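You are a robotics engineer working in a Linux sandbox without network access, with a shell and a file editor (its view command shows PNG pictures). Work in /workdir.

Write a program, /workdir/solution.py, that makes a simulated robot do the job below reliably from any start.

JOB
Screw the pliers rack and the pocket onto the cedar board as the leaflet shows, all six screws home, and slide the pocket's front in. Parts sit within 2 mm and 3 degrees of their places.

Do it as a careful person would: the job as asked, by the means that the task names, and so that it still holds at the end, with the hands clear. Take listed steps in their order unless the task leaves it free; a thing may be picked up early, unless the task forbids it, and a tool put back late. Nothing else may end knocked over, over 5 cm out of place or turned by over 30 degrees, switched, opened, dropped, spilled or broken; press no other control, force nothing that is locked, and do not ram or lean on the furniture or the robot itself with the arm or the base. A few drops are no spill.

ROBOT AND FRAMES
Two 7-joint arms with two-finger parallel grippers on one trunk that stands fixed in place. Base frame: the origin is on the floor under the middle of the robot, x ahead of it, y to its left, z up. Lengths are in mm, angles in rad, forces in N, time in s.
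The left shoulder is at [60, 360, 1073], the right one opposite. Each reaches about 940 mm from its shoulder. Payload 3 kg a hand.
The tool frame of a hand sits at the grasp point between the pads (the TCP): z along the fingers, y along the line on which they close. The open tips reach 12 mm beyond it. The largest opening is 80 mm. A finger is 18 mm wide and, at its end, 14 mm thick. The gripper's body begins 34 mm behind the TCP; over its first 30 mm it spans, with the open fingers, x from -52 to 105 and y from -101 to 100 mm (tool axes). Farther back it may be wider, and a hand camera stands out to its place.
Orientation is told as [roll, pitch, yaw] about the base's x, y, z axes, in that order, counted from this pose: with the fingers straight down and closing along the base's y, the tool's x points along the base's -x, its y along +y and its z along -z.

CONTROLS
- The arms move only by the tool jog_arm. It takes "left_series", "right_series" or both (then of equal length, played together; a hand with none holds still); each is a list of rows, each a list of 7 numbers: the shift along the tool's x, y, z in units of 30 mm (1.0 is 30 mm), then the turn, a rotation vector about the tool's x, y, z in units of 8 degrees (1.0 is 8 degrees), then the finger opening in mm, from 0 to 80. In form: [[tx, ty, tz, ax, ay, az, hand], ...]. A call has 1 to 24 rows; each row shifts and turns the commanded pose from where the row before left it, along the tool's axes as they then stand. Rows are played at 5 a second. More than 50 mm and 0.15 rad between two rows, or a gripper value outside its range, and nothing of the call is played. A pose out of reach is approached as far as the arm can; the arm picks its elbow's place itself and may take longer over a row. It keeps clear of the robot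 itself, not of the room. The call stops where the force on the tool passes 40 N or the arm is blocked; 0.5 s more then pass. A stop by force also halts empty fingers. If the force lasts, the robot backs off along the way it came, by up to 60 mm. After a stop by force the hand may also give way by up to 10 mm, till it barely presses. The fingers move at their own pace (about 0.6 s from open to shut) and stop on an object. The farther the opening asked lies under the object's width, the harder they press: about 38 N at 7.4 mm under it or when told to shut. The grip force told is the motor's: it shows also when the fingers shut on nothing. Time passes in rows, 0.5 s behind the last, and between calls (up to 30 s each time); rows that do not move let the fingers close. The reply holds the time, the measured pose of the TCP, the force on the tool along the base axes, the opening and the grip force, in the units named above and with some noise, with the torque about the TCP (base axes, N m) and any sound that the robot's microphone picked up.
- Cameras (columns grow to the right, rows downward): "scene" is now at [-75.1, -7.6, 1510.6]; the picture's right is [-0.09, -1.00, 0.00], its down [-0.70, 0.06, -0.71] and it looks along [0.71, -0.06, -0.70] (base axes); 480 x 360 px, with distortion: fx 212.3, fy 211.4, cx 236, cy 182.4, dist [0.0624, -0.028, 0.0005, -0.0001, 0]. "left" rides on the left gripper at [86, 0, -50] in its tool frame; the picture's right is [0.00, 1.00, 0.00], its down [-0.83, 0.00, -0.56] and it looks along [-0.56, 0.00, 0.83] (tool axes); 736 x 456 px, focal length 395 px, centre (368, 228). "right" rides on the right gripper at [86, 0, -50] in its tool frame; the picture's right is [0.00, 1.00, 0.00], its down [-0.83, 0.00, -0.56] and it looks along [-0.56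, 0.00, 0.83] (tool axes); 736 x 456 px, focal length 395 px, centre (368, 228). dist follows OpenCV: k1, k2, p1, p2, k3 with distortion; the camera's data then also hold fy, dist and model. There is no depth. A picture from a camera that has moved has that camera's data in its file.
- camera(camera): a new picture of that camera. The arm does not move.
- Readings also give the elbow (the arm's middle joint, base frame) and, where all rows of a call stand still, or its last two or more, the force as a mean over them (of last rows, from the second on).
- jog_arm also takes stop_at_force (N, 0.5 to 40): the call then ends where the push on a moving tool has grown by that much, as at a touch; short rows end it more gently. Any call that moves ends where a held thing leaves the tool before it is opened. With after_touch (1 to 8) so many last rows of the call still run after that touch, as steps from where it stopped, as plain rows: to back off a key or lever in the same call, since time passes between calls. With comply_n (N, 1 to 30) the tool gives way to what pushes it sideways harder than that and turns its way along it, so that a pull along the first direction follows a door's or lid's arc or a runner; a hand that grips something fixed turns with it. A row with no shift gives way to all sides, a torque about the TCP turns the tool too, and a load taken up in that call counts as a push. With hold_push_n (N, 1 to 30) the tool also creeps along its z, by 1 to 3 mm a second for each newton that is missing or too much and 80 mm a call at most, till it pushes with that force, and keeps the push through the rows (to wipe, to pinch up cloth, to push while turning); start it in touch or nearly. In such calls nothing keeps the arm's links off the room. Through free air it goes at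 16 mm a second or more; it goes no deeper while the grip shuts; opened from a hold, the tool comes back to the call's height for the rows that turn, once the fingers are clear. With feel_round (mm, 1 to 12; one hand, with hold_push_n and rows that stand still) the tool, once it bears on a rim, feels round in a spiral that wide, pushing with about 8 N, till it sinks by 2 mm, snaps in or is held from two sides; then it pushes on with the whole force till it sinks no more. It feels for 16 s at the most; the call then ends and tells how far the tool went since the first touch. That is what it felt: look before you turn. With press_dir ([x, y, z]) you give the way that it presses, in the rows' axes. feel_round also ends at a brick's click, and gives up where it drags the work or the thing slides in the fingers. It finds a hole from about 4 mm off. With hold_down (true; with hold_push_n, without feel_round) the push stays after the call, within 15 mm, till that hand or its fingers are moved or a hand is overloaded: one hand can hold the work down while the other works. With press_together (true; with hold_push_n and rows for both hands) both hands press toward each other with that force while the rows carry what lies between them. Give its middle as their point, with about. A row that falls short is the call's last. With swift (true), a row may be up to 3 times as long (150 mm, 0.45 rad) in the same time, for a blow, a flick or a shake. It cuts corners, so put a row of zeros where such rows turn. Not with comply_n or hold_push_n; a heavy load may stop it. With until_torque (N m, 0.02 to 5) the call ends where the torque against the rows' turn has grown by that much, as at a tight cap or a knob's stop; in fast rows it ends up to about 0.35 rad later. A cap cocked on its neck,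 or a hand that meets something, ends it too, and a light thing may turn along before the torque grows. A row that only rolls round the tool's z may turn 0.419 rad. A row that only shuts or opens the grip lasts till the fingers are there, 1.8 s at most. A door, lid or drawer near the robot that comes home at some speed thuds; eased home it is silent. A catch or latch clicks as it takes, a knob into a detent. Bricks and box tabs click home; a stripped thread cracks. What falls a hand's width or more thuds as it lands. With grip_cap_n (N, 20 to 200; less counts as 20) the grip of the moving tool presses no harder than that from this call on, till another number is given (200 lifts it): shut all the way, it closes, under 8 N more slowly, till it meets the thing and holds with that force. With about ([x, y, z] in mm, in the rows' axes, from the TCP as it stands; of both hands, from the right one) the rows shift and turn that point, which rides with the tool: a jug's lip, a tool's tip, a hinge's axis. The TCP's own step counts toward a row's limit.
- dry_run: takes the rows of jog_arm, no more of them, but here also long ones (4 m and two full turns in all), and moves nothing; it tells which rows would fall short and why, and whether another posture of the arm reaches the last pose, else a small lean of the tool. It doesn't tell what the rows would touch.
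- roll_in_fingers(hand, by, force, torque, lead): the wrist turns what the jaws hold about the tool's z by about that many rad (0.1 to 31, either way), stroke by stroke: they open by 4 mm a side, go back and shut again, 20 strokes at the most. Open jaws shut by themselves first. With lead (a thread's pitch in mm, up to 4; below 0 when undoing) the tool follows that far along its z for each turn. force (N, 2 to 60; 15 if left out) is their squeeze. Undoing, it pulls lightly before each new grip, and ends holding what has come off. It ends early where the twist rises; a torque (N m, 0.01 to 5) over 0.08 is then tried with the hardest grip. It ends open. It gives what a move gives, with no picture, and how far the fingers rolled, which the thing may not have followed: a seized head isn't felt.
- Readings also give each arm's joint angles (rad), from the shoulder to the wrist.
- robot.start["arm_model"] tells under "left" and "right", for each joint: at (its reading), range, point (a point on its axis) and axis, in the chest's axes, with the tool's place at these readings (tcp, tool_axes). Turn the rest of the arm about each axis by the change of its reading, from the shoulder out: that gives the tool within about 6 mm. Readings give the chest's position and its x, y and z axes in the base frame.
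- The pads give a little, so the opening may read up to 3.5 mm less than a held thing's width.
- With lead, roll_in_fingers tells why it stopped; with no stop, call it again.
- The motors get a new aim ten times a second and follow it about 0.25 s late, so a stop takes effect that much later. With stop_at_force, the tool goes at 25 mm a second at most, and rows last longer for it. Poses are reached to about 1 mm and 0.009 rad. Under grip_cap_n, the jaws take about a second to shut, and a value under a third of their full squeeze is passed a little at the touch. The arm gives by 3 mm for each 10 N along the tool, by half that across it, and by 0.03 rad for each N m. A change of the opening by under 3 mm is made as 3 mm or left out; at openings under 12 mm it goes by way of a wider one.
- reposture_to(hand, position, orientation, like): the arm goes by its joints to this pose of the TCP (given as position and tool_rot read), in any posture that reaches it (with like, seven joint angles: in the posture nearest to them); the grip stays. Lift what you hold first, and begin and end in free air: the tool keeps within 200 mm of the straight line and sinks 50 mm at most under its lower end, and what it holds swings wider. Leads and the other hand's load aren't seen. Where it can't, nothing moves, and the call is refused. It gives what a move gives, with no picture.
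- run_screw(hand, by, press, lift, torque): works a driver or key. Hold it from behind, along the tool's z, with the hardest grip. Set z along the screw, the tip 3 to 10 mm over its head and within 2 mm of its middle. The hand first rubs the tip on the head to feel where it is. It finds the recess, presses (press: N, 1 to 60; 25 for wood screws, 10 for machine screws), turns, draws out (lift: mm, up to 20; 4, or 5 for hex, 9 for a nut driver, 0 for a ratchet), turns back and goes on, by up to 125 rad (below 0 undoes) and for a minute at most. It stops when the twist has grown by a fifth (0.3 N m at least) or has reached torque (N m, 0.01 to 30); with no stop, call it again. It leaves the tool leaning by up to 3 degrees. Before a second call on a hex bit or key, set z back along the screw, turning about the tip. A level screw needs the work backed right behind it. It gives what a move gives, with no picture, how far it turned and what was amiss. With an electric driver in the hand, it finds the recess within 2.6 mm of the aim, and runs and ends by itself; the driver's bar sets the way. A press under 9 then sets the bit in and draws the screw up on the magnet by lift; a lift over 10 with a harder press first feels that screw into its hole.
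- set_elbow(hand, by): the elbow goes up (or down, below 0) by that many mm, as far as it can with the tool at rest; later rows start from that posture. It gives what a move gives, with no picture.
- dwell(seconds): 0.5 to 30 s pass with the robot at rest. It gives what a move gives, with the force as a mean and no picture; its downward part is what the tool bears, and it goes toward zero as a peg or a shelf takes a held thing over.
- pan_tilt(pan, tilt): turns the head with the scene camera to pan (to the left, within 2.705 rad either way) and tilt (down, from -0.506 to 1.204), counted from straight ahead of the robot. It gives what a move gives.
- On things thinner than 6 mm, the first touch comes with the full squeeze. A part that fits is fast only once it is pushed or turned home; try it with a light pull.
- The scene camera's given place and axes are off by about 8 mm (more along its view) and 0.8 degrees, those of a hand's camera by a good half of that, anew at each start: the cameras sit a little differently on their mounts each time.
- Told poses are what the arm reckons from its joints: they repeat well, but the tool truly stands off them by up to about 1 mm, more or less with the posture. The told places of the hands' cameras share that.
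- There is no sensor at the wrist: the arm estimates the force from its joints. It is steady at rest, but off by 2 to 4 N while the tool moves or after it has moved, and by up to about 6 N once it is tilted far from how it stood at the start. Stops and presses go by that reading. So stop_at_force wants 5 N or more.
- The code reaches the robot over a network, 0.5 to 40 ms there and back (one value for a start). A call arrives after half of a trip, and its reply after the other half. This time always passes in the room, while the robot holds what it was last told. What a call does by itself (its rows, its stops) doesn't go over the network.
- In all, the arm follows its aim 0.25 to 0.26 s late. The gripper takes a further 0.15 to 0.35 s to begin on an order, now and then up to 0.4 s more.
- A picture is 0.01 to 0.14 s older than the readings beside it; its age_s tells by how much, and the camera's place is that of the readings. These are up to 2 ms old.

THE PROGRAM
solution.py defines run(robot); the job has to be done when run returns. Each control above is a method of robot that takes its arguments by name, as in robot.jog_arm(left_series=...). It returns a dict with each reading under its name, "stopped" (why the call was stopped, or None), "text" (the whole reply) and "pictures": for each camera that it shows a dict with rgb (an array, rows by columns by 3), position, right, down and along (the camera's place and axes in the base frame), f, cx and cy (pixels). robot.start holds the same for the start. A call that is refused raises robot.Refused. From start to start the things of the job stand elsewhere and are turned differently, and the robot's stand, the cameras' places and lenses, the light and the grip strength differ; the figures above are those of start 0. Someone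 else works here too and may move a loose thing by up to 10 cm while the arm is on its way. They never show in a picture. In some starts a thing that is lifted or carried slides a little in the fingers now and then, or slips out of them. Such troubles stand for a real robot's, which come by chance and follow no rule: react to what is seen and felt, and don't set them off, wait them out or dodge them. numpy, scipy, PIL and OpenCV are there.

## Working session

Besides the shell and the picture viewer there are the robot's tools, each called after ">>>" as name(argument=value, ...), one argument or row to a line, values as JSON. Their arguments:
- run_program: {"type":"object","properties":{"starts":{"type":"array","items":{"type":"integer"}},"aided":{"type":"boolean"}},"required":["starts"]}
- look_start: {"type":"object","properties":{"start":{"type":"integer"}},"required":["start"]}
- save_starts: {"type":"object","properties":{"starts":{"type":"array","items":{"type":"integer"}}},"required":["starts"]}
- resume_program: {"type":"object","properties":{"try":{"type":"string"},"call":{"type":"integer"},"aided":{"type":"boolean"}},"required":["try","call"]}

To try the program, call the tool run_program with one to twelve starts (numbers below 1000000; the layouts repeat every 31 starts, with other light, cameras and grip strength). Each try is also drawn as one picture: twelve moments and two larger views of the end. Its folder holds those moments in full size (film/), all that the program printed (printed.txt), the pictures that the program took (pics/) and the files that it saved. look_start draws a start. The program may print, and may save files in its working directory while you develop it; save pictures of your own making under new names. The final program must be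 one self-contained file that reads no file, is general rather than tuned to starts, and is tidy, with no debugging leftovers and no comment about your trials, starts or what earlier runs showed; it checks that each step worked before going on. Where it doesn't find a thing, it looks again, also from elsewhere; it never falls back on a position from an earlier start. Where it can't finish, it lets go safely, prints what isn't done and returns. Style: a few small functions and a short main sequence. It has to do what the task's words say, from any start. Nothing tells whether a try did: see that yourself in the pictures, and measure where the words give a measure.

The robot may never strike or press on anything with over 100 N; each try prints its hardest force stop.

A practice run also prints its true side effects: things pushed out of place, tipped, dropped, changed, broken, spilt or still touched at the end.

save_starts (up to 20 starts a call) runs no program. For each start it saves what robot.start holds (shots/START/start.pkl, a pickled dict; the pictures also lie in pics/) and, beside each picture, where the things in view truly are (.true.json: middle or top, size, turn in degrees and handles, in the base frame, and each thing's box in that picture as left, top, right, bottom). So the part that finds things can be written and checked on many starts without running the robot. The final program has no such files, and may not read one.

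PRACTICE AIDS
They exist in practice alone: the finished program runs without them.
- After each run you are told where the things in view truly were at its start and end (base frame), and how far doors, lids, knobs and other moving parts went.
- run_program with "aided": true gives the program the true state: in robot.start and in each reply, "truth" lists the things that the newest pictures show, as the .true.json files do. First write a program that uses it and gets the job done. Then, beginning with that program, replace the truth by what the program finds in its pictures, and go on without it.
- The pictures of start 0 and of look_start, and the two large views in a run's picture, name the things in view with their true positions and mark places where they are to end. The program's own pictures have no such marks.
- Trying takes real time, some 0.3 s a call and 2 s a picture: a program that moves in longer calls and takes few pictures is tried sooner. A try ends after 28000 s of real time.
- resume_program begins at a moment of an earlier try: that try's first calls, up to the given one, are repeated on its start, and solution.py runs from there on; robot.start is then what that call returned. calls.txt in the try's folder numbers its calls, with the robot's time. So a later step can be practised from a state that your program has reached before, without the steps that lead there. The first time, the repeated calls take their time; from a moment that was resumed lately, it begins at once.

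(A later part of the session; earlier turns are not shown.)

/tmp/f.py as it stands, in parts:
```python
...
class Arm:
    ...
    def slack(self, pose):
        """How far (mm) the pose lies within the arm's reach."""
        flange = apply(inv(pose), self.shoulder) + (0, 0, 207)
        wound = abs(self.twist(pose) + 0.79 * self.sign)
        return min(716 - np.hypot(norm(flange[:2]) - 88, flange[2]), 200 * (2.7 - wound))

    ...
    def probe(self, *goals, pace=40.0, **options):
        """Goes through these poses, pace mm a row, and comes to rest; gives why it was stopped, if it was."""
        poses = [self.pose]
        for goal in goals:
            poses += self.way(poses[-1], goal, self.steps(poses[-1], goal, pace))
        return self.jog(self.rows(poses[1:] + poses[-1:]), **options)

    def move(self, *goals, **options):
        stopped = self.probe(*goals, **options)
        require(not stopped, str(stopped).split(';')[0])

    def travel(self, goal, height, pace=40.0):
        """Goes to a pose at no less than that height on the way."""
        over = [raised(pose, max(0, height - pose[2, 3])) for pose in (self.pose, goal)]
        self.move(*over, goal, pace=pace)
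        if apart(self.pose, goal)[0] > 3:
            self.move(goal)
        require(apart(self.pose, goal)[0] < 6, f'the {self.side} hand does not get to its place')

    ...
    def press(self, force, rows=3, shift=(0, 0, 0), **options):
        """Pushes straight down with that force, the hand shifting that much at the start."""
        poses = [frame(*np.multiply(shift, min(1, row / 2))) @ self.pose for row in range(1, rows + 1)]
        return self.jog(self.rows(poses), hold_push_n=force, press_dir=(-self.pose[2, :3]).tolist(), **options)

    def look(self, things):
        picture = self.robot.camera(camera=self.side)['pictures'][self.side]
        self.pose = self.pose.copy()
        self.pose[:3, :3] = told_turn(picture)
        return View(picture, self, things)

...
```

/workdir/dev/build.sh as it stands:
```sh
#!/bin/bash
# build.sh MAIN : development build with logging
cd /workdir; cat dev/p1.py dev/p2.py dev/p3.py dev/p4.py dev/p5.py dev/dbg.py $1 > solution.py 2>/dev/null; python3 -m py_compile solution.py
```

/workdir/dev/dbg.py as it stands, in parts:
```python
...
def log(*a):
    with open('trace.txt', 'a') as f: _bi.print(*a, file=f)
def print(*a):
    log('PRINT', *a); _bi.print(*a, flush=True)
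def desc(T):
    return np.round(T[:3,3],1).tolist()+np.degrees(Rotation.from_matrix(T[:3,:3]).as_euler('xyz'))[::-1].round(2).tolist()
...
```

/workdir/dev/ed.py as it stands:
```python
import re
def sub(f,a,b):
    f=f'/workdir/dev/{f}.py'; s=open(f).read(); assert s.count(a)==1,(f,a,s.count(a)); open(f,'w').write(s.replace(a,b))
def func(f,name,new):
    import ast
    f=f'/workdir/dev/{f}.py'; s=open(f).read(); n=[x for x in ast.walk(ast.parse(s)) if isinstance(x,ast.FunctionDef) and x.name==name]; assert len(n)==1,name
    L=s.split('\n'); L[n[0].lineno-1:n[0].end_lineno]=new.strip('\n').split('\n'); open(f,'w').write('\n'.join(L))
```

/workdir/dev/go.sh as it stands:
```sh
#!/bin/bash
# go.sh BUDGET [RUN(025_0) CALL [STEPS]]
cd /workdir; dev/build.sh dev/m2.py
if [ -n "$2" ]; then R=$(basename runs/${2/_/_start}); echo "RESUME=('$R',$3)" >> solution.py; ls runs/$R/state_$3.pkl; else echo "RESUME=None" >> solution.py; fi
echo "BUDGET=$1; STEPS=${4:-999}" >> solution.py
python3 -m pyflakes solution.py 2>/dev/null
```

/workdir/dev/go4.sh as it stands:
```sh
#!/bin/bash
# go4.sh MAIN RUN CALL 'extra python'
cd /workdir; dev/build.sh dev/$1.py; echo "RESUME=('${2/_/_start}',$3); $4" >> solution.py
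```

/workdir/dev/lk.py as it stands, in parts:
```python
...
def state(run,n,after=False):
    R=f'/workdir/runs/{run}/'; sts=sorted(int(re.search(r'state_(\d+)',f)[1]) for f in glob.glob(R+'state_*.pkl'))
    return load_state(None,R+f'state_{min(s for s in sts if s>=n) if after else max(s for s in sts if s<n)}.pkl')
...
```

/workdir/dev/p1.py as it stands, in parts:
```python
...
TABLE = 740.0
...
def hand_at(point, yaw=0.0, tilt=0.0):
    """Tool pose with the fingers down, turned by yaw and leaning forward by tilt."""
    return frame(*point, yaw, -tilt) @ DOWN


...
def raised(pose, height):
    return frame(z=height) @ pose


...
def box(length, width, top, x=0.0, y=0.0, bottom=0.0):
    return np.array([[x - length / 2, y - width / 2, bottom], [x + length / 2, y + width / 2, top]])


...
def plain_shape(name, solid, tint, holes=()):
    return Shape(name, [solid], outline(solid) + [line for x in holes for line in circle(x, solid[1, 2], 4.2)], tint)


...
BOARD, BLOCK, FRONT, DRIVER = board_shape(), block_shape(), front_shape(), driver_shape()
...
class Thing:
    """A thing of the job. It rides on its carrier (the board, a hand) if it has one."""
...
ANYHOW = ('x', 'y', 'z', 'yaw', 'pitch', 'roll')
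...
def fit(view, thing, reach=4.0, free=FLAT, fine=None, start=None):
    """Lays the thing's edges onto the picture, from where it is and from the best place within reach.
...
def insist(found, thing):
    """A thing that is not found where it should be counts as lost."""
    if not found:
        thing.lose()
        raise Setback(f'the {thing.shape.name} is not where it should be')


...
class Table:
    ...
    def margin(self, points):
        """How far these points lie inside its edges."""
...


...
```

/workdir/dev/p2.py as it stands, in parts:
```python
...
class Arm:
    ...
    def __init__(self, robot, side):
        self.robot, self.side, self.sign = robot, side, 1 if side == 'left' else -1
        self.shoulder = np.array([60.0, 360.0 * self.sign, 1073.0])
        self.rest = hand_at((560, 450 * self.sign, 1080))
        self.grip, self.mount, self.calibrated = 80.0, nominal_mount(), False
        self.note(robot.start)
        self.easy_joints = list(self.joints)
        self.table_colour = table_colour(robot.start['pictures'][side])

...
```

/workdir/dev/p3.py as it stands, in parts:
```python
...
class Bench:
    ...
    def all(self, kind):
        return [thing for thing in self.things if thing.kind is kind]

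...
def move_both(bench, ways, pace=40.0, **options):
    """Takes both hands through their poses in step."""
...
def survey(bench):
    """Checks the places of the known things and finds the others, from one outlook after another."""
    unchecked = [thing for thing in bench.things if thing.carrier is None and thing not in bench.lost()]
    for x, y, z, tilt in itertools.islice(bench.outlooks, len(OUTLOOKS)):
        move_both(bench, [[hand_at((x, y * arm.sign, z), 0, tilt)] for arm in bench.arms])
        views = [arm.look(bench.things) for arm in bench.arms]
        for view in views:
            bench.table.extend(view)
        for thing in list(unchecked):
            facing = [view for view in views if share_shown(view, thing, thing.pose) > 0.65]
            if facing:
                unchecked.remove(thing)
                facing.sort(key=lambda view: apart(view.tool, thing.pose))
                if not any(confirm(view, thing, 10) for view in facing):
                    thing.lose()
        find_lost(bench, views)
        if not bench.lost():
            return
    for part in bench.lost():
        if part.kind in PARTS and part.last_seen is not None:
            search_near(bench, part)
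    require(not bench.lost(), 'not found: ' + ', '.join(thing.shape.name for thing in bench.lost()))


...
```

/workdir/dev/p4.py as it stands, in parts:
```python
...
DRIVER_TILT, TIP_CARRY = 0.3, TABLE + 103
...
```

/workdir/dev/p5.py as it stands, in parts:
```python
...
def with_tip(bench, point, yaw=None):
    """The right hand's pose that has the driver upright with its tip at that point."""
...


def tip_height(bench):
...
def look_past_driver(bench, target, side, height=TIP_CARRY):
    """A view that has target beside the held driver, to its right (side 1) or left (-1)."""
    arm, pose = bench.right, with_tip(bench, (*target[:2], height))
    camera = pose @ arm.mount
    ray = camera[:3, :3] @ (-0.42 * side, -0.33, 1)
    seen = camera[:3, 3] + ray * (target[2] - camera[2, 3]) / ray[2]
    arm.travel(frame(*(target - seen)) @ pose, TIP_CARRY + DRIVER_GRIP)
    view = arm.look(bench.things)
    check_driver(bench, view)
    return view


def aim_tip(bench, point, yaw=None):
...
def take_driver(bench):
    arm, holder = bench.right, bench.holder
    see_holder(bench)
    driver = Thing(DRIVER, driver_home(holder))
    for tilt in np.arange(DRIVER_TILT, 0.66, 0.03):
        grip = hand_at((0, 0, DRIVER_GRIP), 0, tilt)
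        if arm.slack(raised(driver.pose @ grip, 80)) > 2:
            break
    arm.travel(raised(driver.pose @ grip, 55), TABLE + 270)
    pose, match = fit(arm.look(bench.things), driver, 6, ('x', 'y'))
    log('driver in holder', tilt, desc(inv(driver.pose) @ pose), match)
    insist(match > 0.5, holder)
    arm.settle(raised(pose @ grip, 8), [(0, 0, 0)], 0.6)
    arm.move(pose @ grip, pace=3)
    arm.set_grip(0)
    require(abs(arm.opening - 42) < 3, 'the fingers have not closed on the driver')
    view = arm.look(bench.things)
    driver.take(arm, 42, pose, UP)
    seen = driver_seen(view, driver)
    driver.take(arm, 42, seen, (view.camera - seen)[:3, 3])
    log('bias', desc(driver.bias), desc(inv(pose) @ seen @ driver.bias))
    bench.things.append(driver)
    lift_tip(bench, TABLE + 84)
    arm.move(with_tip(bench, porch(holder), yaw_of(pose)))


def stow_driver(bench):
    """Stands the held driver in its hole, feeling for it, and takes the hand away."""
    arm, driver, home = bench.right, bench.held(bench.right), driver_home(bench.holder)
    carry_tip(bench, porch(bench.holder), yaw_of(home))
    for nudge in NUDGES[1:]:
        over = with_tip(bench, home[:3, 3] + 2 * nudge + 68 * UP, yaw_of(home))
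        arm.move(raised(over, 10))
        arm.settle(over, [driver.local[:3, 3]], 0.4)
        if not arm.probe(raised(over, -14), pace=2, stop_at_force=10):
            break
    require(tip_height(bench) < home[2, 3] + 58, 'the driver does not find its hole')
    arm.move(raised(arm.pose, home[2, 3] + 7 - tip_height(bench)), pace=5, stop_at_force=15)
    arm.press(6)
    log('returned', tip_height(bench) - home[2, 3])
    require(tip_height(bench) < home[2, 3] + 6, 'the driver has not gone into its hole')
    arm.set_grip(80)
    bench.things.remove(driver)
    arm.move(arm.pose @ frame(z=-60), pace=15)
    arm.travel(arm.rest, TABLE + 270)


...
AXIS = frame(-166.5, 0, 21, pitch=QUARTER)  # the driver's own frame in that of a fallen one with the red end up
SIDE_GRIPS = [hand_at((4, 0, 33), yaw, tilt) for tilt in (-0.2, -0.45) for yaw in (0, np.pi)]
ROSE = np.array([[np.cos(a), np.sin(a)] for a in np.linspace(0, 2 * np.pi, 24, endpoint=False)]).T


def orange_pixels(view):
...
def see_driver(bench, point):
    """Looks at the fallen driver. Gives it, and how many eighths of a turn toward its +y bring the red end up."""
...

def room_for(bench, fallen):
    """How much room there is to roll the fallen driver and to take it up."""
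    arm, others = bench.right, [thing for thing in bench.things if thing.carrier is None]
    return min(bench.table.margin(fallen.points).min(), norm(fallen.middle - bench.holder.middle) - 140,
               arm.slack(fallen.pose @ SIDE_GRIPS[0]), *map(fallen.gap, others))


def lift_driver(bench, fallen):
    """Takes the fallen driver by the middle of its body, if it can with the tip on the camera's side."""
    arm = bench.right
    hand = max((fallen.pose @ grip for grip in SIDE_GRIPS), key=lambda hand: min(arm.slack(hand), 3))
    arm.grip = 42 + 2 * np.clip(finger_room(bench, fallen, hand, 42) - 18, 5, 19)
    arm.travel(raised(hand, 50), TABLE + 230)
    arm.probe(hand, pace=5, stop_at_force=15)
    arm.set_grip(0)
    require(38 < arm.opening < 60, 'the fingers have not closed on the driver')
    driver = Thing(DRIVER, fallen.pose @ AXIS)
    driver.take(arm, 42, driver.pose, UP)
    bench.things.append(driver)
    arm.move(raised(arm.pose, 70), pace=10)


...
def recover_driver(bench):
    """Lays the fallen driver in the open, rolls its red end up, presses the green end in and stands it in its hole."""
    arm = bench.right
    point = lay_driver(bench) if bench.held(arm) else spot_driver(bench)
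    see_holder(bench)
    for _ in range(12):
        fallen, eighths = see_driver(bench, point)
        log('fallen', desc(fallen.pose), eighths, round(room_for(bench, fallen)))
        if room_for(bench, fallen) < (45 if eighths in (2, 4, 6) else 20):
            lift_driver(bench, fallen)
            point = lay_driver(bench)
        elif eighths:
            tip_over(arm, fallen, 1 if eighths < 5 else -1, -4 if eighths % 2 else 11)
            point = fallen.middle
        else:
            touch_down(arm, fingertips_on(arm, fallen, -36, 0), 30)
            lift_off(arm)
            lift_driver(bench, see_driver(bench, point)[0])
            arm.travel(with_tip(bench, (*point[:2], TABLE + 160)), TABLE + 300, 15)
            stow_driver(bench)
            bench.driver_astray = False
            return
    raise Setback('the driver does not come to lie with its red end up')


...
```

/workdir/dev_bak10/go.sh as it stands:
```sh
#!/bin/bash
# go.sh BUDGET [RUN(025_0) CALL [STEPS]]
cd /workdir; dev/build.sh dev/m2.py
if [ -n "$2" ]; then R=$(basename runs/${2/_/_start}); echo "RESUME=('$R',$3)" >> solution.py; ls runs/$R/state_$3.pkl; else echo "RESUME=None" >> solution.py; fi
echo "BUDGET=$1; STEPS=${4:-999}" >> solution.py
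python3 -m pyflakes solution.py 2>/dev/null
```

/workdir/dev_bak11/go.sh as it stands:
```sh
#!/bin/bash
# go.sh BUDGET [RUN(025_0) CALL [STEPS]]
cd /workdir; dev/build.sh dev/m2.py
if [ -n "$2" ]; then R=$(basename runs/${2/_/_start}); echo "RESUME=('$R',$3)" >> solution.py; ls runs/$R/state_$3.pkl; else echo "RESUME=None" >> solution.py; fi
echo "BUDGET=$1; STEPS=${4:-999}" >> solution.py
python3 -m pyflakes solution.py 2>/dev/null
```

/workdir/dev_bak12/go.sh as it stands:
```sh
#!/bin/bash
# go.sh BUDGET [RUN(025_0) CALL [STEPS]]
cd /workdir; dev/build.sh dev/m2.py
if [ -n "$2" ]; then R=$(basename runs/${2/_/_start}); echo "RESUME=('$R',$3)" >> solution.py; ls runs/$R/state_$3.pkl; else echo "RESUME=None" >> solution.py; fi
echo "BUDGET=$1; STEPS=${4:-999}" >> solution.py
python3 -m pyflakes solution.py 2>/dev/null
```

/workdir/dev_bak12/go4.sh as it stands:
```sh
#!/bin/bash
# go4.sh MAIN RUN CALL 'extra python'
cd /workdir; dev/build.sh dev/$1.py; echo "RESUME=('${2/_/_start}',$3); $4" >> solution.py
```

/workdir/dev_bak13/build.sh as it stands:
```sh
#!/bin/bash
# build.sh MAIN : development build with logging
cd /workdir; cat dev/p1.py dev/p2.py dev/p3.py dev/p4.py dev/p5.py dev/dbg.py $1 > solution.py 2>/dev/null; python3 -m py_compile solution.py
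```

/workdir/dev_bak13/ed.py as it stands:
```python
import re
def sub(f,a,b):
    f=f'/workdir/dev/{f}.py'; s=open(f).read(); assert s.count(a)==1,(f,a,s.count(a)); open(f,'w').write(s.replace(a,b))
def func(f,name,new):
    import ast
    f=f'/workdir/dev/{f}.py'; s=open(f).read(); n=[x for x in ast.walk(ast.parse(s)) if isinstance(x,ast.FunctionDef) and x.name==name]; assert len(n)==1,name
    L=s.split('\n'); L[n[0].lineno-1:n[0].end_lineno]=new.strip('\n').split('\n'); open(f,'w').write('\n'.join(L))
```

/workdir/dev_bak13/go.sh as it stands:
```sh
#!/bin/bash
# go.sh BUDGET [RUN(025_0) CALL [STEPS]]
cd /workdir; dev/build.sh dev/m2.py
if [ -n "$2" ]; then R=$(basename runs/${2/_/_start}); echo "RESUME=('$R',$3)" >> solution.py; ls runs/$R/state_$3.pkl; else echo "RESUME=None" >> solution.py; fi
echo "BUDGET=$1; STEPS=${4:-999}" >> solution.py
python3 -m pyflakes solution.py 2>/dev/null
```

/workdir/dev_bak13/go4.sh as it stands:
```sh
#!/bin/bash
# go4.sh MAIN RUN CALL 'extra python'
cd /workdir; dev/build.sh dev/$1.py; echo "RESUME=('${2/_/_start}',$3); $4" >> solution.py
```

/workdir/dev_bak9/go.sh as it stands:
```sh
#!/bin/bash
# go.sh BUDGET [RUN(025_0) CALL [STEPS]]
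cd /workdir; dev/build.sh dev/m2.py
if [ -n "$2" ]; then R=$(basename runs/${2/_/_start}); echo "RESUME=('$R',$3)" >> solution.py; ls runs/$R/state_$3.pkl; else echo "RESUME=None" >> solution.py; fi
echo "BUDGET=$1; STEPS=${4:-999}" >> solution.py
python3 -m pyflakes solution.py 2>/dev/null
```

View /workdir/pics/m.png

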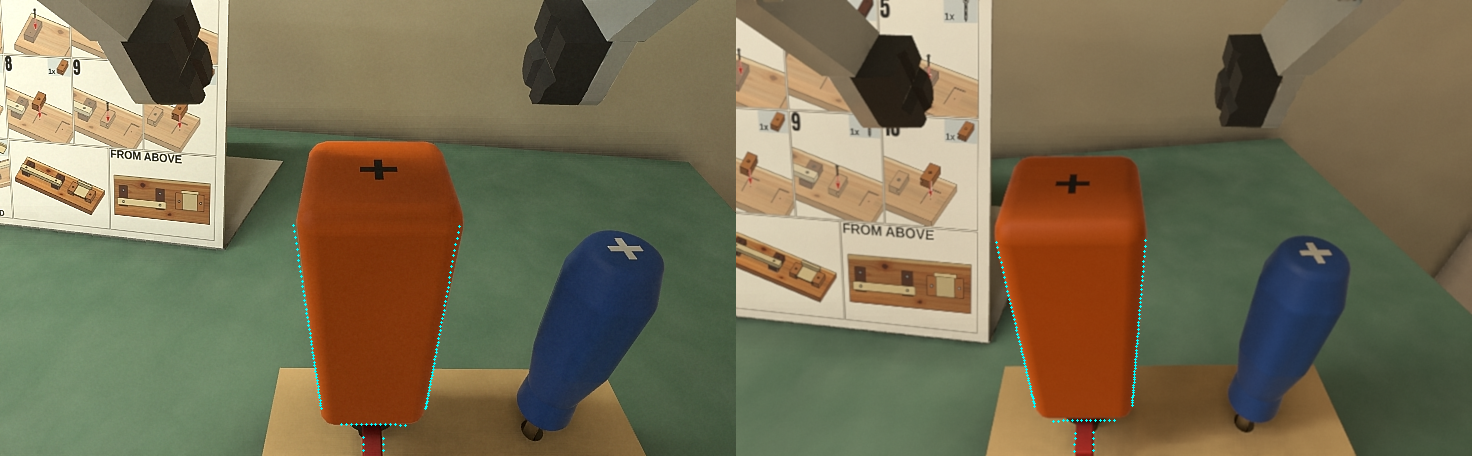

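```bash
cd /workdir/dev; python3 - <<'E'
from ed import *
sub('p5',"""    pose, match = fit(arm.look(bench.things), driver, 6, ('x', 'y'))
    log('driver in holder', tilt, desc(inv(driver.pose) @ pose), match)
    insist(match > 0.5, holder)
""","""    view = arm.look(bench.things)
    pose = fit(view, driver, 6, ('x', 'y'))[0]
    log('driver in holder', tilt, desc(inv(driver.pose) @ pose), fit(view, driver, 0, ANYHOW, start=pose)[1])
    insist(fit(view, driver, 0, ANYHOW, start=pose)[1] > 0.5, holder)
""")
sub('p5',"""SIDE_GRIPS = [hand_at((4, 0, 33), yaw, tilt) for tilt in (-0.2, -0.45) for yaw in (0, np.pi)]
""","""SIDE_GRIPS = [hand_at((4, 0, 33), yaw, tilt) for tilt in (-0.2, -0.45) for yaw in (0, np.pi)]
SLANT_GRIP = hand_at((16, 0, 35), 0, -0.72)  # the wrist can stand the driver up from this grip
SLANT_BODY = plain_shape('gripper body', box(50, 200, 20, x=75), None)
""")
func('p5','room_for','''
def room_for(bench, fallen):
    """How much room there is to roll the fallen driver and to take it up."""
    others, body = [thing for thing in bench.things if thing.carrier is None], Thing(SLANT_BODY, fallen.pose)
    return min(bench.table.margin(fallen.points).min(), norm(fallen.middle - bench.holder.middle) - 140,
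               bench.right.slack(fallen.pose @ SLANT_GRIP), *map(fallen.gap, others), min(map(body.gap, others)) + 15)
''')
sub('p5','''def lift_driver(bench, fallen):
    """Takes the fallen driver by the middle of its body, if it can with the tip on the camera's side."""
    arm = bench.right
    hand = max((fallen.pose @ grip for grip in SIDE_GRIPS), key=lambda hand: min(arm.slack(hand), 3))
''','''def lift_driver(bench, fallen, choices):
    """Takes the fallen driver by its body, with the first of these grips that is in reach."""
    arm = bench.right
    hand = max((fallen.pose @ grip for grip in choices), key=lambda hand: min(arm.slack(hand), 3))
''')
sub('p5',"            lift_driver(bench, fallen)\n","            lift_driver(bench, fallen, SIDE_GRIPS)\n")
sub('p5',"lift_driver(bench, see_driver(bench, point)[0])","lift_driver(bench, see_driver(bench, point)[0], [SLANT_GRIP])")
E
cat m5.py; ls ../runs/082_start238/state_2[5-9]*.pkl ../runs/082_start238/state_33*.pkl; cd ..; dev/go.sh 3 082_238 272
```

```text
def run(robot):
    """Development test: lets the driver fall on purpose, then runs the usual loop."""
    import traceback
    bench = load_state(robot, f'/workdir/runs/{RESUME[0]}/state_{RESUME[1]}.pkl')
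    arm = bench.right
    if arm.holds(bench.held(arm)):
        try:
            carry_tip(bench, (*DROP, TIP_CARRY + 10)); lift_tip(bench, TABLE + LOW)
            arm.set_grip(60); arm.grip = 0.0
        except Setback as e: print('slipped by itself', e)
    ready, setbacks = False, 0
    try:
        for _ in range(STEPS):
            if setbacks >= BUDGET or not open_steps(bench) or beyond_repair(bench): break
            bench.ready = ready; save_state(bench)
            ready = attempt(bench, *open_steps(bench)[0]) if ready else attempt(bench, 'get ready', get_ready)
            setbacks += not ready
    except Exception as e:
        print('CRASH', traceback.format_exc()[-600:])
../runs/082_start238/state_251.pkl
../runs/082_start238/state_271.pkl
../runs/082_start238/state_272.pkl
../runs/082_start238/state_337.pkl
runs/082_start238/state_272.pkl
```

```bash
cd /workdir; dev/go.sh 3 082_238 272 4
```

```text
runs/082_start238/state_272.pkl
```

>>> resume_program(
  try="082_start238",
  call=272,
)

```text
start 238: the program ran to its end; ended at 669 s after 118 calls; force stops 0; side effects: hb tools power on the floor; picture: runs/083_start238/film.png
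truly, at the start (base frame, mm): cedar board middle [753.0, -1.0, 749.0], turned -96.0 degrees; walnut spacer middle [668.0, 253.0, 750.0], turned -160.0 degrees; walnut spacer middle [676.0, 326.0, 750.0], turned -153.0 degrees; pliers bar middle [603.0, 72.0, 747.0], turned -92.0 degrees; grooved cherry block middle [758.0, 256.0, 750.0], turned 168.0 degrees; grooved cherry block middle [882.0, 304.0, 750.0], turned 10.0 degrees; pocket front middle [907.0, 388.0, 750.0], turned -67.0 degrees; wood screw middle [568.0, -206.0, 761.0], turned -56.0 degrees; wood screw middle [585.0, -230.0, 761.0], turned -56.0 degrees; wood screw middle [602.0, -255.0, 761.0], turned -56.0 degrees; wood screw middle [593.0, -189.0, 761.0], turned -56.0 degrees; wood screw middle [610.0, -214.0, 761.0], turned -56.0 degrees; wood screw middle [627.0, -238.0, 761.0], turned -56.0 degrees; electric cross screwdriver middle [741.0, -307.0, 899.0], turned -83.0 degrees; way bar (green end pushed in: it drives in; red: o middle [737.0, -308.0, 848.0], slid to 5.0 (shut -5.0, open 5.0); screw stand middle [597.0, -222.0, 754.0], turned -56.0 degrees
truly, at the end (base frame, mm): cedar board middle [662.0, 30.0, 749.0], turned -94.0 degrees; walnut spacer middle [662.0, 35.0, 766.0], turned 176.0 degrees; walnut spacer middle [672.0, 175.0, 766.0], turned 176.0 degrees; pliers bar middle [648.0, 107.0, 783.0], turned -94.0 degrees; grooved cherry block middle [758.0, 256.0, 750.0], turned 168.0 degrees; grooved cherry block middle [882.0, 304.0, 750.0], turned 10.0 degrees; pocket front middle [907.0, 388.0, 750.0], turned -67.0 degrees; wood screw middle [692.0, 173.0, 760.0], turned -151.0 degrees; wood screw middle [652.0, 177.0, 774.0], turned 79.0 degrees; wood screw middle [594.0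, -257.0, 761.0], turned -54.0 degrees; wood screw middle [682.0, 34.0, 760.0], turned -170.0 degrees; wood screw middle [642.0, 37.0, 774.0], turned 97.0 degrees; wood screw middle [618.0, -240.0, 761.0], turned -54.0 degrees; screw stand middle [589.0, -224.0, 754.0], turned -54.0 degrees
truly, parts that move: way bar (green end pushed in: it drives in; red: o slides from -5 (shut) to 5 (open) mm: 5 at the start, 5 to 5 on the way, 5 at the end; electric cross screwdriver shaft turns from 0 (shut) to 360 (open) degrees: 0 at the start, -10337.7 to 0 on the way, -10337.7 at the end
Trying to get ready: stopped in row 3 (right hand): the force on the tool changed by as much as was asked.
Trying to get ready: stopped in row 24 (right hand): the held thing left the tool.
Trying to get ready: the driver is not found.
Not done: place the left block
```

```bash
cd /workdir; cat runs/083_start238/trace.txt | grep -v "STATE\|^confirm\|camera\|'left'\|^ends\|^body" | awk '/^fallen.* 0 [0-9]+$/{f=1} f||/^fallen|^lay/' | head -48 | sed 's/right joints allow.*//; s/left joints allow.*//' | cut -c1-260
```

```text
fallen [648.7, -399.9, 742.2, -4.64, 0.0, 0.0] 2 -41
lay [640.0, -520.0, 740.0, -90.0, 0.0, 0.0] 62.335442367135784
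fallen [639.9, -519.7, 741.1, -91.13, 0.0, 0.0] 2 62
fallen [658.1, -519.5, 747.0, -93.17, 0.0, 0.0] 1 48
fallen [680.4, -520.1, 741.8, -91.26, 0.0, 0.0] 0 31
  #322 jog_arm {'right': 8} t=536.4 | [681.1, -483.9, 818.2] [0.002, 0.004, -0.021] F[-0.8, -0.5, -0.1] T[-0.11, -0.06, -0.12] o0.0 g28.6 J[-0.0, 0.6, -0.2, 1.9, 0.2, 0.7, -0.3] 
  #323 jog_arm {'right': 5, 'stop_at_force': 10} t=537.9 | [681.0, -484.6, 798.5] [-0.004, -0.002, -0.021] F[-1.1, -1.1, 0.2] T[0.14, 0.02, 0.01] o0.0 g28.8 J[-0.0, 0.7, -0.2, 1.9, 0.2, 0.6, -0.3] 
  #324 jog_arm {'right': 3, 'hold_push_n': 30, 'press_dir': [0.0, 0.0, 1.0]} t=539.0 | [681.1, -484.2, 794.4] [-0.002, -0.002, -0.021] F[-10.9, 1.0, 25.1] T[0.19, 0.26, -0.08] o0.0 g28.5 J[-0.0, 0.7, -0.2, 1.9, 0.2, 0.6, -0.3] 
  #325 jog_arm {'right': 3} t=540.1 | [681.0, -484.6, 821.9] [-0.004, -0.004, -0.021] F[-1.0, 1.0, -0.5] T[-0.1, -0.01, -0.15] o0.0 g28.4 J[-0.0, 0.6, -0.2, 1.9, 0.2, 0.7, -0.3] 
  #326 jog_arm {'right': 13} t=543.2 | [627.1, -454.8, 980.3] [-0.002, 0.0, -0.853] F[-0.5, -1.0, -0.5] T[0.13, -0.17, -0.1] o79.9 g0.0 J[0.2, 0.2, -0.3, 2.1, 0.1, 0.9, 0.6] 
  #328 jog_arm {'right': 13} t=546.4 | [604.6, -553.6, 979.3] [0.003, 0.001, 0.351] F[-0.4, -0.1, -0.1] T[0.04, -0.14, -0.13] o79.9 g0.0 J[-0.1, 0.2, -0.3, 2.1, 0.1, 0.9, -0.7] 
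  #330 jog_arm {'right': 22} t=551.4 | [680.2, -536.5, 825.6] [-0.005, 0.719, -1.595] F[-0.8, -0.4, 1.6] T[-0.03, -0.37, -0.31] o79.9 g0.0 J[-0.2, 0.8, -0.3, 1.5, 0.9, 1.3, 0.7] 
  #331 jog_arm {'right': 11, 'stop_at_force': 15} t=554.1 | [680.2, -536.6, 777.6] [0.005, 0.719, -1.588] F[-0.9, 0.1, 0.1] T[-0.04, -0.1, -0.09] o79.9 g0.1 J[-0.2, 0.9, -0.3, 1.5, 0.9, 1.3, 0.6] 
  #332 jog_arm {'right': 6} t=556.6 | [680.2, -535.5, 777.7] [0.003, 0.717, -1.59] F[-0.8, -0.3, 0.0] T[-0.04, -0.08, -0.2] o41.9 g36.6 J[-0.2, 0.9, -0.3, 1.5, 0.9, 1.3, 0.6] 
  #333 jog_arm {'right': 9} t=558.9 | [680.3, -536.9, 847.3] [0.005, 0.721, -1.59] F[-1.7, -1.7, -3.1] T[-0.02, -0.08, -0.43] o41.9 g36.4 J[-0.2, 0.8, -0.3, 1.5, 0.9, 1.4, 0.7] 
  #334 jog_arm {'right': 24} t=564.4 | [675.9, -522.9, 1068.5] [0.005, -0.361, -0.67] F[-1.3, -0.8, -4.0] T[0.03, 0.01, -0.1] o41.9 g36.7 J[0.2, 0.1, -0.4, 2.0, -0.1, 0.7, 0.5] 
  #335 jog_arm {'right': 7} t=566.7 | [673.4, -517.3, 1081.3] [0.002, -0.855, -0.253] F[-2.3, -0.7, -4.3] T[-0.04, -0.02, 0.03] o41.9 g37.1 J[-0.2, 0.1, -0.0, 2.3, 0.1, -0.1, -0.1] 
  #336 jog_arm {'right': 9} t=569.9 | [610.5, -327.8, 1025.2] [-0.009, -0.847, 0.15] F[-1.2, -2.0, -3.0] T[0.1, -0.06, 0.02] o41.9 g37.2 J[-1.4, 0.2, 1.4, 2.2, -2.4, -0.1, 2.1] 
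  #337 jog_arm {'right': 5} t=571.5 | [730.5, -310.2, 1006.2] [0.016, -0.86, 0.136] F[-2.7, -1.4, -2.5] T[0.08, -0.16, -0.17] o41.9 g37.2 J[-0.9, 0.5, 0.9, 2.0, -1.8, 0.1, 1.4] 
  #338 jog_arm {'right': 3} t=572.6 | [729.6, -311.5, 996.5] [0.004, -0.857, 0.145] F[-1.8, -1.4, -2.6] T[-0.01, -0.11, -0.03] o41.9 g37.1 J[-0.9, 0.6, 0.9, 2.0, -1.9, 0.1, 1.4] 
   settle [-0.27 -0.07 -0.56] 0.0
  #339 jog_arm {'right': 9, 'stop_at_force': 10} t=574.9 | [729.9, -310.8, 982.5] [0.003, -0.846, 0.136] F[-1.9, -1.4, -2.8] T[0.08, 0.1, -0.08] o41.9 g36.8 J[-0.9, 0.6, 0.9, 2.0, -1.9, 0.1, 1.5] 
  #340 jog_arm {'right': 11, 'stop_at_force': 15} t=576.0 | [729.7, -311.1, 981.3] [0.002, -0.848, 0.138] F[-2.3, -0.5, -2.9] T[0.03, 0.38, -0.2] o41.9 g37.4 J[-0.9, 0.6, 0.9, 2.0, -2.0, 0.1, 1.5] 
PRINT Trying to get ready: stopped in row 3 (right hand): the force on the tool changed by as much as was asked.
=== STEP get ready
  #343 jog_arm {'right': 5} t=579.9 | [729.9, -311.3, 1025.3] [0.0, -0.852, 0.14] F[0.5, -1.8, -5.1] T[0.19, 0.19, -0.21] o41.9 g36.9 J[-0.9, 0.5, 0.9, 2.0, -1.7, 0.1, 1.3] 
lay [640.0, -520.0, 740.0, -90.0, 0.0, 0.0] 62.335442367135784
  #347 jog_arm {'right': 24} t=589.0 | [639.3, -536.2, 795.8] [-0.001, 0.714, -1.571] F[-2.0, -0.8, -2.7] T[-0.01, -0.15, -0.42] o41.9 g36.7 J[-1.2, 1.1, 0.9, 1.7, -0.2, 1.0, 1.2] 
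  #348 jog_arm {'right': 8, 'stop_at_force': 8} t=591.2 | [640.2, -535.3, 777.6] [-0.002, 0.721, -1.582] F[-2.3, -1.6, -1.1] T[-0.06, -0.13, -0.3] o41.9 g36.9 J[-1.2, 1.1, 0.9, 1.7, -0.2, 1.0, 1.2] 
  #349 jog_arm {'right': 4} t=592.9 | [640.2, -535.3, 777.6] [-0.002, 0.721, -1.582] F[-2.4, -1.4, 1.5] T[0.04, -0.12, -0.27] o70.0 g0.1 J[-1.2, 1.1, 0.9, 1.7, -0.2, 1.0, 1.2] 
  #350 jog_arm {'right': 3} t=594.0 | [640.3, -535.5, 817.5] [-0.002, 0.721, -1.582] F[-1.3, -1.8, -0.5] T[0.13, -0.01, -0.22] o70.0 g0.0 J[-1.2, 1.0, 0.9, 1.7, -0.1, 1.0, 1.2] 
  #352 jog_arm {'right': 23} t=600.9 | [617.5, -371.8, 1088.6] [0.002, -0.002, 0.143] F[-0.4, -1.5, -0.4] T[0.06, -0.13, -0.06] o79.9 g0.0 J[-1.5, 0.6, 1.6, 2.0, -0.6, 1.3, 0.3] 
  #354 jog_arm {'right': 11} t=603.7 | [580.2, -454.3, 972.4] [-0.006, 0.002, -0.866] F[-0.4, -0.7, 1.3] T[-0.07, -0.07, -0.03] o79.9 g0.2 J[-1.5, 0.4, 1.4, 2.2, -0.5, 0.9, 1.1] 
  #356 jog_arm {'right': 13} t=606.9 | [556.3, -550.5, 972.8] [-0.003, -0.004, 0.328] F[-0.2, 0.9, -0.2] T[-0.03, 0.03, -0.14] o79.9 g0.1 J[-1.8, 0.7, 1.5, 2.2, -0.8, 1.1, -0.1] 
fallen [640.3, -519.3, 740.5, -90.81, 0.0, 0.0] 0 62
  #358 jog_arm {'right': 8} t=609.9 | [640.3, -482.5, 817.5] [0.005, 0.004, -0.009] F[-0.9, 0.0, 0.5] T[0.12, -0.06, -0.22] o0.0 g28.7 J[-1.2, 0.9, 1.0, 2.0, -1.0, 0.9, 0.4] 
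  #359 jog_arm {'right': 5, 'stop_at_force': 10} t=611.4 | [640.8, -483.7, 797.4] [-0.003, 0.003, -0.017] F[-0.8, -0.4, 1.3] T[-0.03, 0.05, -0.23] o0.0 g29.0 J[-1.1, 0.9, 1.0, 2.0, -1.0, 0.9, 0.4] 
  #360 jog_arm {'right': 3, 'hold_push_n': 30, 'press_dir': [-0.0, 0.0, 1.0]} t=612.5 | [641.1, -483.6, 794.4] [-0.002, 0.002, -0.017] F[-11.8, -1.5, 28.6] T[0.15, 0.25, -0.19] o0.0 g29.3 J[-1.1, 0.9, 0.9, 2.0, -1.0, 0.8, 0.4] 
  #361 jog_arm {'right': 3} t=613.6 | [641.3, -482.8, 821.9] [-0.002, 0.003, -0.017] F[-0.9, -0.5, 0.6] T[0.05, 0.05, -0.05] o0.0 g28.7 J[-1.1, 0.9, 1.0, 2.0, -1.0, 0.9, 0.4] 
  #362 jog_arm {'right': 13} t=616.7 | [580.1, -454.6, 973.5] [0.002, -0.003, -0.865] F[0.9, -1.9, -0.3] T[0.32, 0.22, -0.02] o79.9 g0.1 J[-1.5, 0.4, 1.4, 2.2, -0.5, 0.9, 1.0] 
  #364 jog_arm {'right': 13} t=619.9 | [557.1, -550.7, 971.5] [0.005, 0.003, 0.328] F[-1.1, 0.2, 1.0] T[0.09, 0.01, -0.18] o79.9 g0.1 J[-1.8, 0.7, 1.5, 2.2, -0.8, 1.1, -0.1] 
  #366 jog_arm {'right': 22} t=624.9 | [639.6, -535.3, 826.5] [0.0, 0.719, -1.579] F[-2.6, -1.2, 0.1] T[0.07, -0.16, -0.34] o79.9 g0.1 J[-1.2, 1.0, 0.9, 1.8, -0.1, 1.0, 1.2] 
  #367 jog_arm {'right': 12, 'stop_at_force': 15} t=627.8 | [639.7, -534.9, 776.0] [0.002, 0.719, -1.588] F[-1.7, -1.5, 1.1] T[0.08, -0.12, -0.4] o79.9 g0.0 J[-1.2, 1.1, 0.9, 1.7, -0.2, 1.0, 1.2] 
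  #368 jog_arm {'right': 6} t=630.3 | [639.6, -534.9, 776.0] [0.002, 0.719, -1.588] F[-1.7, -1.3, 2.9] T[-0.08, 0.07, -0.33] o41.9 g37.1 J[-1.2, 1.1, 0.9, 1.7, -0.2, 1.0, 1.2] 
  #369 jog_arm {'right': 9} t=632.6 | [639.6, -534.7, 846.5] [0.002, 0.721, -1.588] F[-1.0, -1.3, -2.8] T[-0.08, -0.17, -0.11] o41.9 g37.0 J[-1.3, 1.0, 0.9, 1.8, -0.1, 1.0, 1.2] 
  #370 jog_arm {'right': 24} t=638.2 | [630.9, -522.2, 1069.4] [0.005, -0.361, -0.679] F[-0.8, 0.1, -0.6] T[0.16, -0.04, -0.1] o32.0 g0.1 J[-1.8, 0.2, 1.6, 2.2, -0.5, 0.7, 0.8] 
PRINT Trying to get ready: stopped in row 24 (right hand): the held thing left the tool.
=== STEP get ready
```

View /workdir/runs/083_start238/film.png

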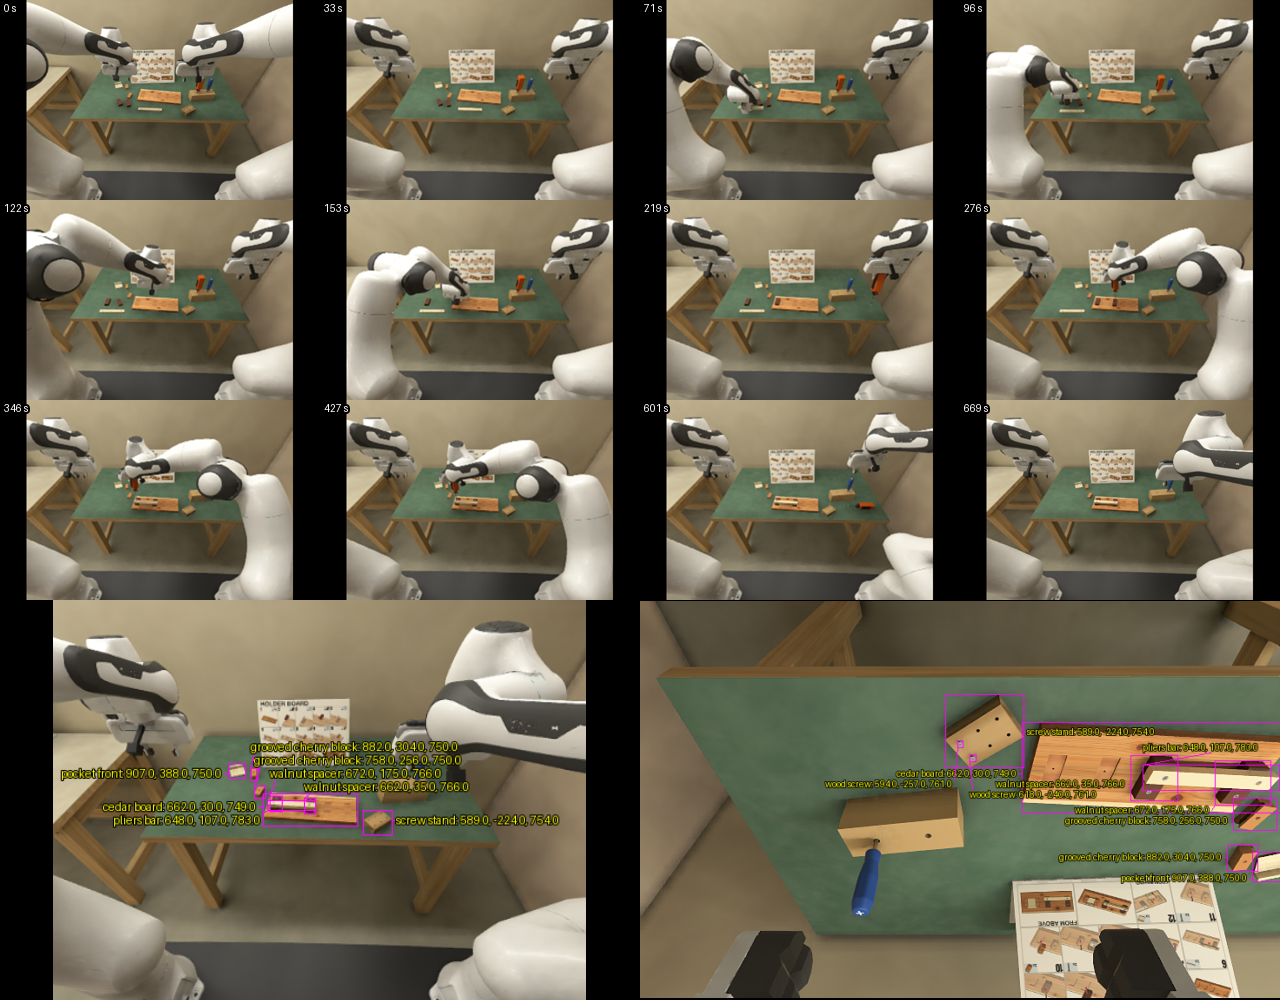

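```bash
cd /workdir/dev; python3 - <<'E'
from ed import *
sub('p5',"""    arm.move(raised(arm.pose, home[2, 3] + 7 - tip_height(bench)), pace=5, stop_at_force=15)
    arm.press(6)
""","""    if arm.probe(raised(arm.pose, home[2, 3] + 7 - tip_height(bench)), pace=5, stop_at_force=15):
        arm.press(12, feel_round=3)
    arm.press(6)
""")
sub('p5',"arm.travel(with_tip(bench, (*point[:2], TABLE + 160)), TABLE + 300, 15)","arm.travel(with_tip(bench, (*point[:2], TIP_CARRY + 15)), TABLE + 300, 15)")
sub('p2',"self.rest = hand_at((560, 450 * self.sign, 1080))","self.rest = hand_at((620, 450 * self.sign, 1080))")
sub('p3',"""        move_both(bench, [[hand_at((x, y * arm.sign, z), 0, tilt)] for arm in bench.arms])
""","""        over_table = 620 if bench.all(DRIVER) else x
        move_both(bench, [[hand_at((x, y, z), 0, tilt)], [hand_at((over_table, -y, z), 0, tilt)]])
""")
E
python3 - <<'E'
from lk import *
for run in ('082_start238','082_start239','082_start243'):
    b=state(run,200); print(b.table.seen.min(0), b.table.seen.max(0))
E
cd ..; dev/go.sh 3 082_238 272 4
```

```text
[ 526. -648.] [1094.  656.]
[ 526. -688.] [1094.  600.]
[ 518. -584.] [1094.  704.]
runs/082_start238/state_272.pkl
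```

>>> resume_program(
  try="082_start238",
  call=272,
)

```text
start 238: the program ran to its end; ended at 624 s after 121 calls; force stops 0; side effects: hb tools power is still touched; picture: runs/084_start238/film.png
truly, at the start (base frame, mm): cedar board middle [753.0, -1.0, 749.0], turned -96.0 degrees; walnut spacer middle [668.0, 253.0, 750.0], turned -160.0 degrees; walnut spacer middle [676.0, 326.0, 750.0], turned -153.0 degrees; pliers bar middle [603.0, 72.0, 747.0], turned -92.0 degrees; grooved cherry block middle [758.0, 256.0, 750.0], turned 168.0 degrees; grooved cherry block middle [882.0, 304.0, 750.0], turned 10.0 degrees; pocket front middle [907.0, 388.0, 750.0], turned -67.0 degrees; wood screw middle [568.0, -206.0, 761.0], turned -56.0 degrees; wood screw middle [585.0, -230.0, 761.0], turned -56.0 degrees; wood screw middle [602.0, -255.0, 761.0], turned -56.0 degrees; wood screw middle [593.0, -189.0, 761.0], turned -56.0 degrees; wood screw middle [610.0, -214.0, 761.0], turned -56.0 degrees; wood screw middle [627.0, -238.0, 761.0], turned -56.0 degrees; electric cross screwdriver middle [741.0, -307.0, 899.0], turned -83.0 degrees; way bar (green end pushed in: it drives in; red: o middle [737.0, -308.0, 848.0], slid to 5.0 (shut -5.0, open 5.0); screw stand middle [597.0, -222.0, 754.0], turned -56.0 degrees
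truly, at the end (base frame, mm): cedar board middle [661.0, 30.0, 749.0], turned -94.0 degrees; walnut spacer middle [662.0, 35.0, 766.0], turned 176.0 degrees; pliers bar middle [647.0, 106.0, 783.0], turned -94.0 degrees; grooved cherry block middle [657.0, -36.0, 766.0], turned 175.0 degrees; grooved cherry block middle [652.0, -116.0, 766.0], turned -4.0 degrees; wood screw middle [657.0, -36.0, 760.0], turned 113.0 degrees; wood screw middle [618.0, -240.0, 761.0], turned -54.0 degrees; electric cross screwdriver middle [549.0, -451.0, 1039.0], turned -90.0 degrees; way bar (green end pushed in: it drives in; red: o middle [529.0, -451.0, 992.0], slid to 5.0 (shut -5.0, open 5.0); screw stand middle [589.0, -225.0, 754.0], turned -54.0 degrees; electric cross screwdriver shaft middle [519.0, -451.0, 939.0], turned to -12431.5 degrees (shut 0.0, open 360.0); tool block middle [747.0, -349.0, 775.0], turned -83.0 degrees; cross screwdriver middle [752.0, -390.0, 841.0], turned -83.0 degrees; holder board leaflet middle [1055.0, 72.0, 873.0], turned -87.0 degrees
truly, parts that move: way bar (green end pushed in: it drives in; red: o slides from -5 (shut) to 5 (open) mm: 5 at the start, 5 to 5 on the way, 5 at the end; electric cross screwdriver shaft turns from 0 (shut) to 360 (open) degrees: -10318.5 at the start, -12431.5 to -10318.5 on the way, -12431.5 at the end
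Not done: drive a screw of the right block
```

```bash
cd /workdir; sed -i 's/self.rest = hand_at((620,/self.rest = hand_at((640,/' dev/p2.py; sed -i 's/over_table = 620 if/over_table = 640 if/' dev/p3.py;  grep -B6 -A3 "^returned" runs/084_start238/trace.txt | sed 's/right joints allow.*//; s/left joints allow.*//' | cut -c1-250; grep "^heads\|aimed\|pressed\|circled\|bias\|in holder\|screwed" runs/084_start238/trace.txt | cut -c1-120
```

```text
heads [[0.02, 0.87], [0.01, 0.85], [0.02, 0.88], [0.01, 0.82], [0.9, 0.11], [0.89, 0.11]]
   aimed [-0.   0.2 -3.4]
   pressed [ 2.3 -0.5  2.3]
heads [[0.02, 0.91], [0.01, 0.87], [0.02, 0.92], [0.01, 0.84], [0.02, 0.91], [0.9, 0.11]]
screwed [0.31]
```

```bash
cd /workdir; head -12 runs/084_start238/trace.txt | sed 's/right joints allow.*//; s/left joints allow.*//' | cut -c1-220; grep "STEP" runs/084_start238/trace.txt; cat dev/m5.py | sed -n 5,12p
```

```text
STATE 272
=== STEP get ready
  #273 jog_arm {'left': 3} t=444.8 | [558.7, 449.7, 1080.3] [0.005, -0.003, 0.0] F[-1.0, -0.3, 0.9] T[0.05, -0.24, -0.15] o43.2 g0.1 J[0.3, -0.1, -0.5, 2.2, -0.1, 1.1, -0.1] 
  #274 jog_arm {'left': 2} t=445.7 | [558.7, 449.7, 1080.4] [0.005, -0.003, 0.0] F[-0.9, -0.4, 0.8] T[0.07, -0.23, -0.15] o43.2 g0.1 J[0.3, -0.1, -0.5, 2.2, -0.1, 1.1, -0.1] 
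  #275 jog_arm {'right': 6} t=447.4 | [561.7, -450.6, 1031.1] [0.0, -0.005, 0.005] F[0.1, -0.2, -2.7] T[0.05, 0.14, 0.0] o41.9 g36.9 J[-0.2, -0.1, 0.0, 2.3, 0.0, 0.9, -0.2] 
  #276 jog_arm {'left': 8, 'right': 8} t=449.7 | [499.7, 219.5, 1099.2] [0.005, -0.003, 0.0] F[-0.2, -0.8, 0.2] T[0.04, -0.16, -0.19] o43.2 g0.0 J[0.5, -0.3, -0.1, 2.3, -0.0, 1.1, 0.3] | [620.5, -219.9, 1098.9] [-0.004, 
  #277 camera {'camera': 'left'} t=None
  #278 camera {'camera': 'right'} t=None
confirm board [662.1, 31.3, 741.3, -93.52] [0.93 0.01 0.97 0.87] 
confirm tool block [747.2, -349.6, 740.0, -83.19] [0.55 0.   0.89 0.72] 
confirm screw stand [589.7, -224.5, 740.0, -53.84] [0.31 0.   1.   0.7 ] 
confirm grooved block [757.6, 257.8, 740.0, 168.94] [1.04 0.01 0.9  0.96] 
=== STEP get ready
=== STEP place the left block
=== STEP drive a screw of the left block
=== STEP place the right block
    bench = load_state(robot, f'/workdir/runs/{RESUME[0]}/state_{RESUME[1]}.pkl')
    arm = bench.right
    if arm.holds(bench.held(arm)):
        try:
            carry_tip(bench, (*DROP, TIP_CARRY + 10)); lift_tip(bench, TABLE + LOW)
            arm.set_grip(60); arm.grip = 0.0
        except Setback as e: print('slipped by itself', e)
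    ready, setbacks = False, 0
```

```bash
cd /workdir; dev/go4.sh m5 082_238 272 'DROP=(640,-440); LOW=12; BUDGET=4; STEPS=3'; sed -i 's/    arm = bench.right\n    if arm.holds//' solution.py; tail -2 solution.py
```

```text
        print('CRASH', traceback.format_exc()[-600:])
RESUME=('082_start238',272); DROP=(640,-440); LOW=12; BUDGET=4; STEPS=3
```

>>> resume_program(
  try="082_start238",
  call=272,
)

```text
start 238: the program ran to its end; ended at 509 s after 49 calls; force stops 0; side effects: hb tools power on the floor; picture: runs/085_start238/film.png
truly, at the start (base frame, mm): cedar board middle [753.0, -1.0, 749.0], turned -96.0 degrees; walnut spacer middle [668.0, 253.0, 750.0], turned -160.0 degrees; walnut spacer middle [676.0, 326.0, 750.0], turned -153.0 degrees; pliers bar middle [603.0, 72.0, 747.0], turned -92.0 degrees; grooved cherry block middle [758.0, 256.0, 750.0], turned 168.0 degrees; grooved cherry block middle [882.0, 304.0, 750.0], turned 10.0 degrees; pocket front middle [907.0, 388.0, 750.0], turned -67.0 degrees; wood screw middle [568.0, -206.0, 761.0], turned -56.0 degrees; wood screw middle [585.0, -230.0, 761.0], turned -56.0 degrees; wood screw middle [602.0, -255.0, 761.0], turned -56.0 degrees; wood screw middle [593.0, -189.0, 761.0], turned -56.0 degrees; wood screw middle [610.0, -214.0, 761.0], turned -56.0 degrees; wood screw middle [627.0, -238.0, 761.0], turned -56.0 degrees; electric cross screwdriver middle [741.0, -307.0, 899.0], turned -83.0 degrees; way bar (green end pushed in: it drives in; red: o middle [737.0, -308.0, 848.0], slid to 5.0 (shut -5.0, open 5.0); screw stand middle [597.0, -222.0, 754.0], turned -56.0 degrees
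truly, at the end (base frame, mm): cedar board middle [662.0, 30.0, 749.0], turned -94.0 degrees; walnut spacer middle [662.0, 35.0, 766.0], turned 176.0 degrees; walnut spacer middle [672.0, 175.0, 766.0], turned 176.0 degrees; pliers bar middle [648.0, 107.0, 783.0], turned -94.0 degrees; grooved cherry block middle [758.0, 256.0, 750.0], turned 168.0 degrees; grooved cherry block middle [882.0, 304.0, 750.0], turned 10.0 degrees; pocket front middle [907.0, 388.0, 750.0], turned -67.0 degrees; wood screw middle [692.0, 173.0, 760.0], turned -151.0 degrees; wood screw middle [652.0, 177.0, 774.0], turned 79.0 degrees; wood screw middle [594.0, -257.0, 761.0], turned -54.0 degrees; wood screw middle [682.0, 34.0, 760.0], turned -170.0 degrees; wood screw middle [642.0, 37.0, 774.0], turned 97.0 degrees; cross screwdriver middle [752.0, -390.0, 841.0], turned -83.0 degrees; screw stand middle [589.0, -224.0, 754.0], turned -54.0 degrees
truly, parts that move: way bar (green end pushed in: it drives in; red: o slides from -5 (shut) to 5 (open) mm: 5 at the start, 5 to 5 on the way, 5 at the end; electric cross screwdriver shaft turns from 0 (shut) to 360 (open) degrees: -10318.5 at the start, -10318.5 to -10318.5 on the way, -10318.5 at the end
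Trying to get ready: the driver is not where it should be.
Trying to get ready: the driver is not where it should be.
Trying to get ready: the driver is not where it should be.
```

```bash
cd /workdir; sed -i 's/self.rest = hand_at((640,/self.rest = hand_at((600,/' dev/p2.py; sed -i 's/over_table = 640 if/over_table = 600 if/' dev/p3.py; sed -i 's/            carry_tip(bench, (\*DROP, TIP_CARRY + 10)); lift_tip(bench, TABLE + LOW)/            arm.travel(hand_at((*DROP, TABLE + 187 + LOW)), TABLE + 300, 20)/' dev/m5.py; dev/go4.sh m5 082_238 272 'DROP=(610,-500); LOW=12; BUDGET=4; STEPS=3'
```

```text
(no output)
```

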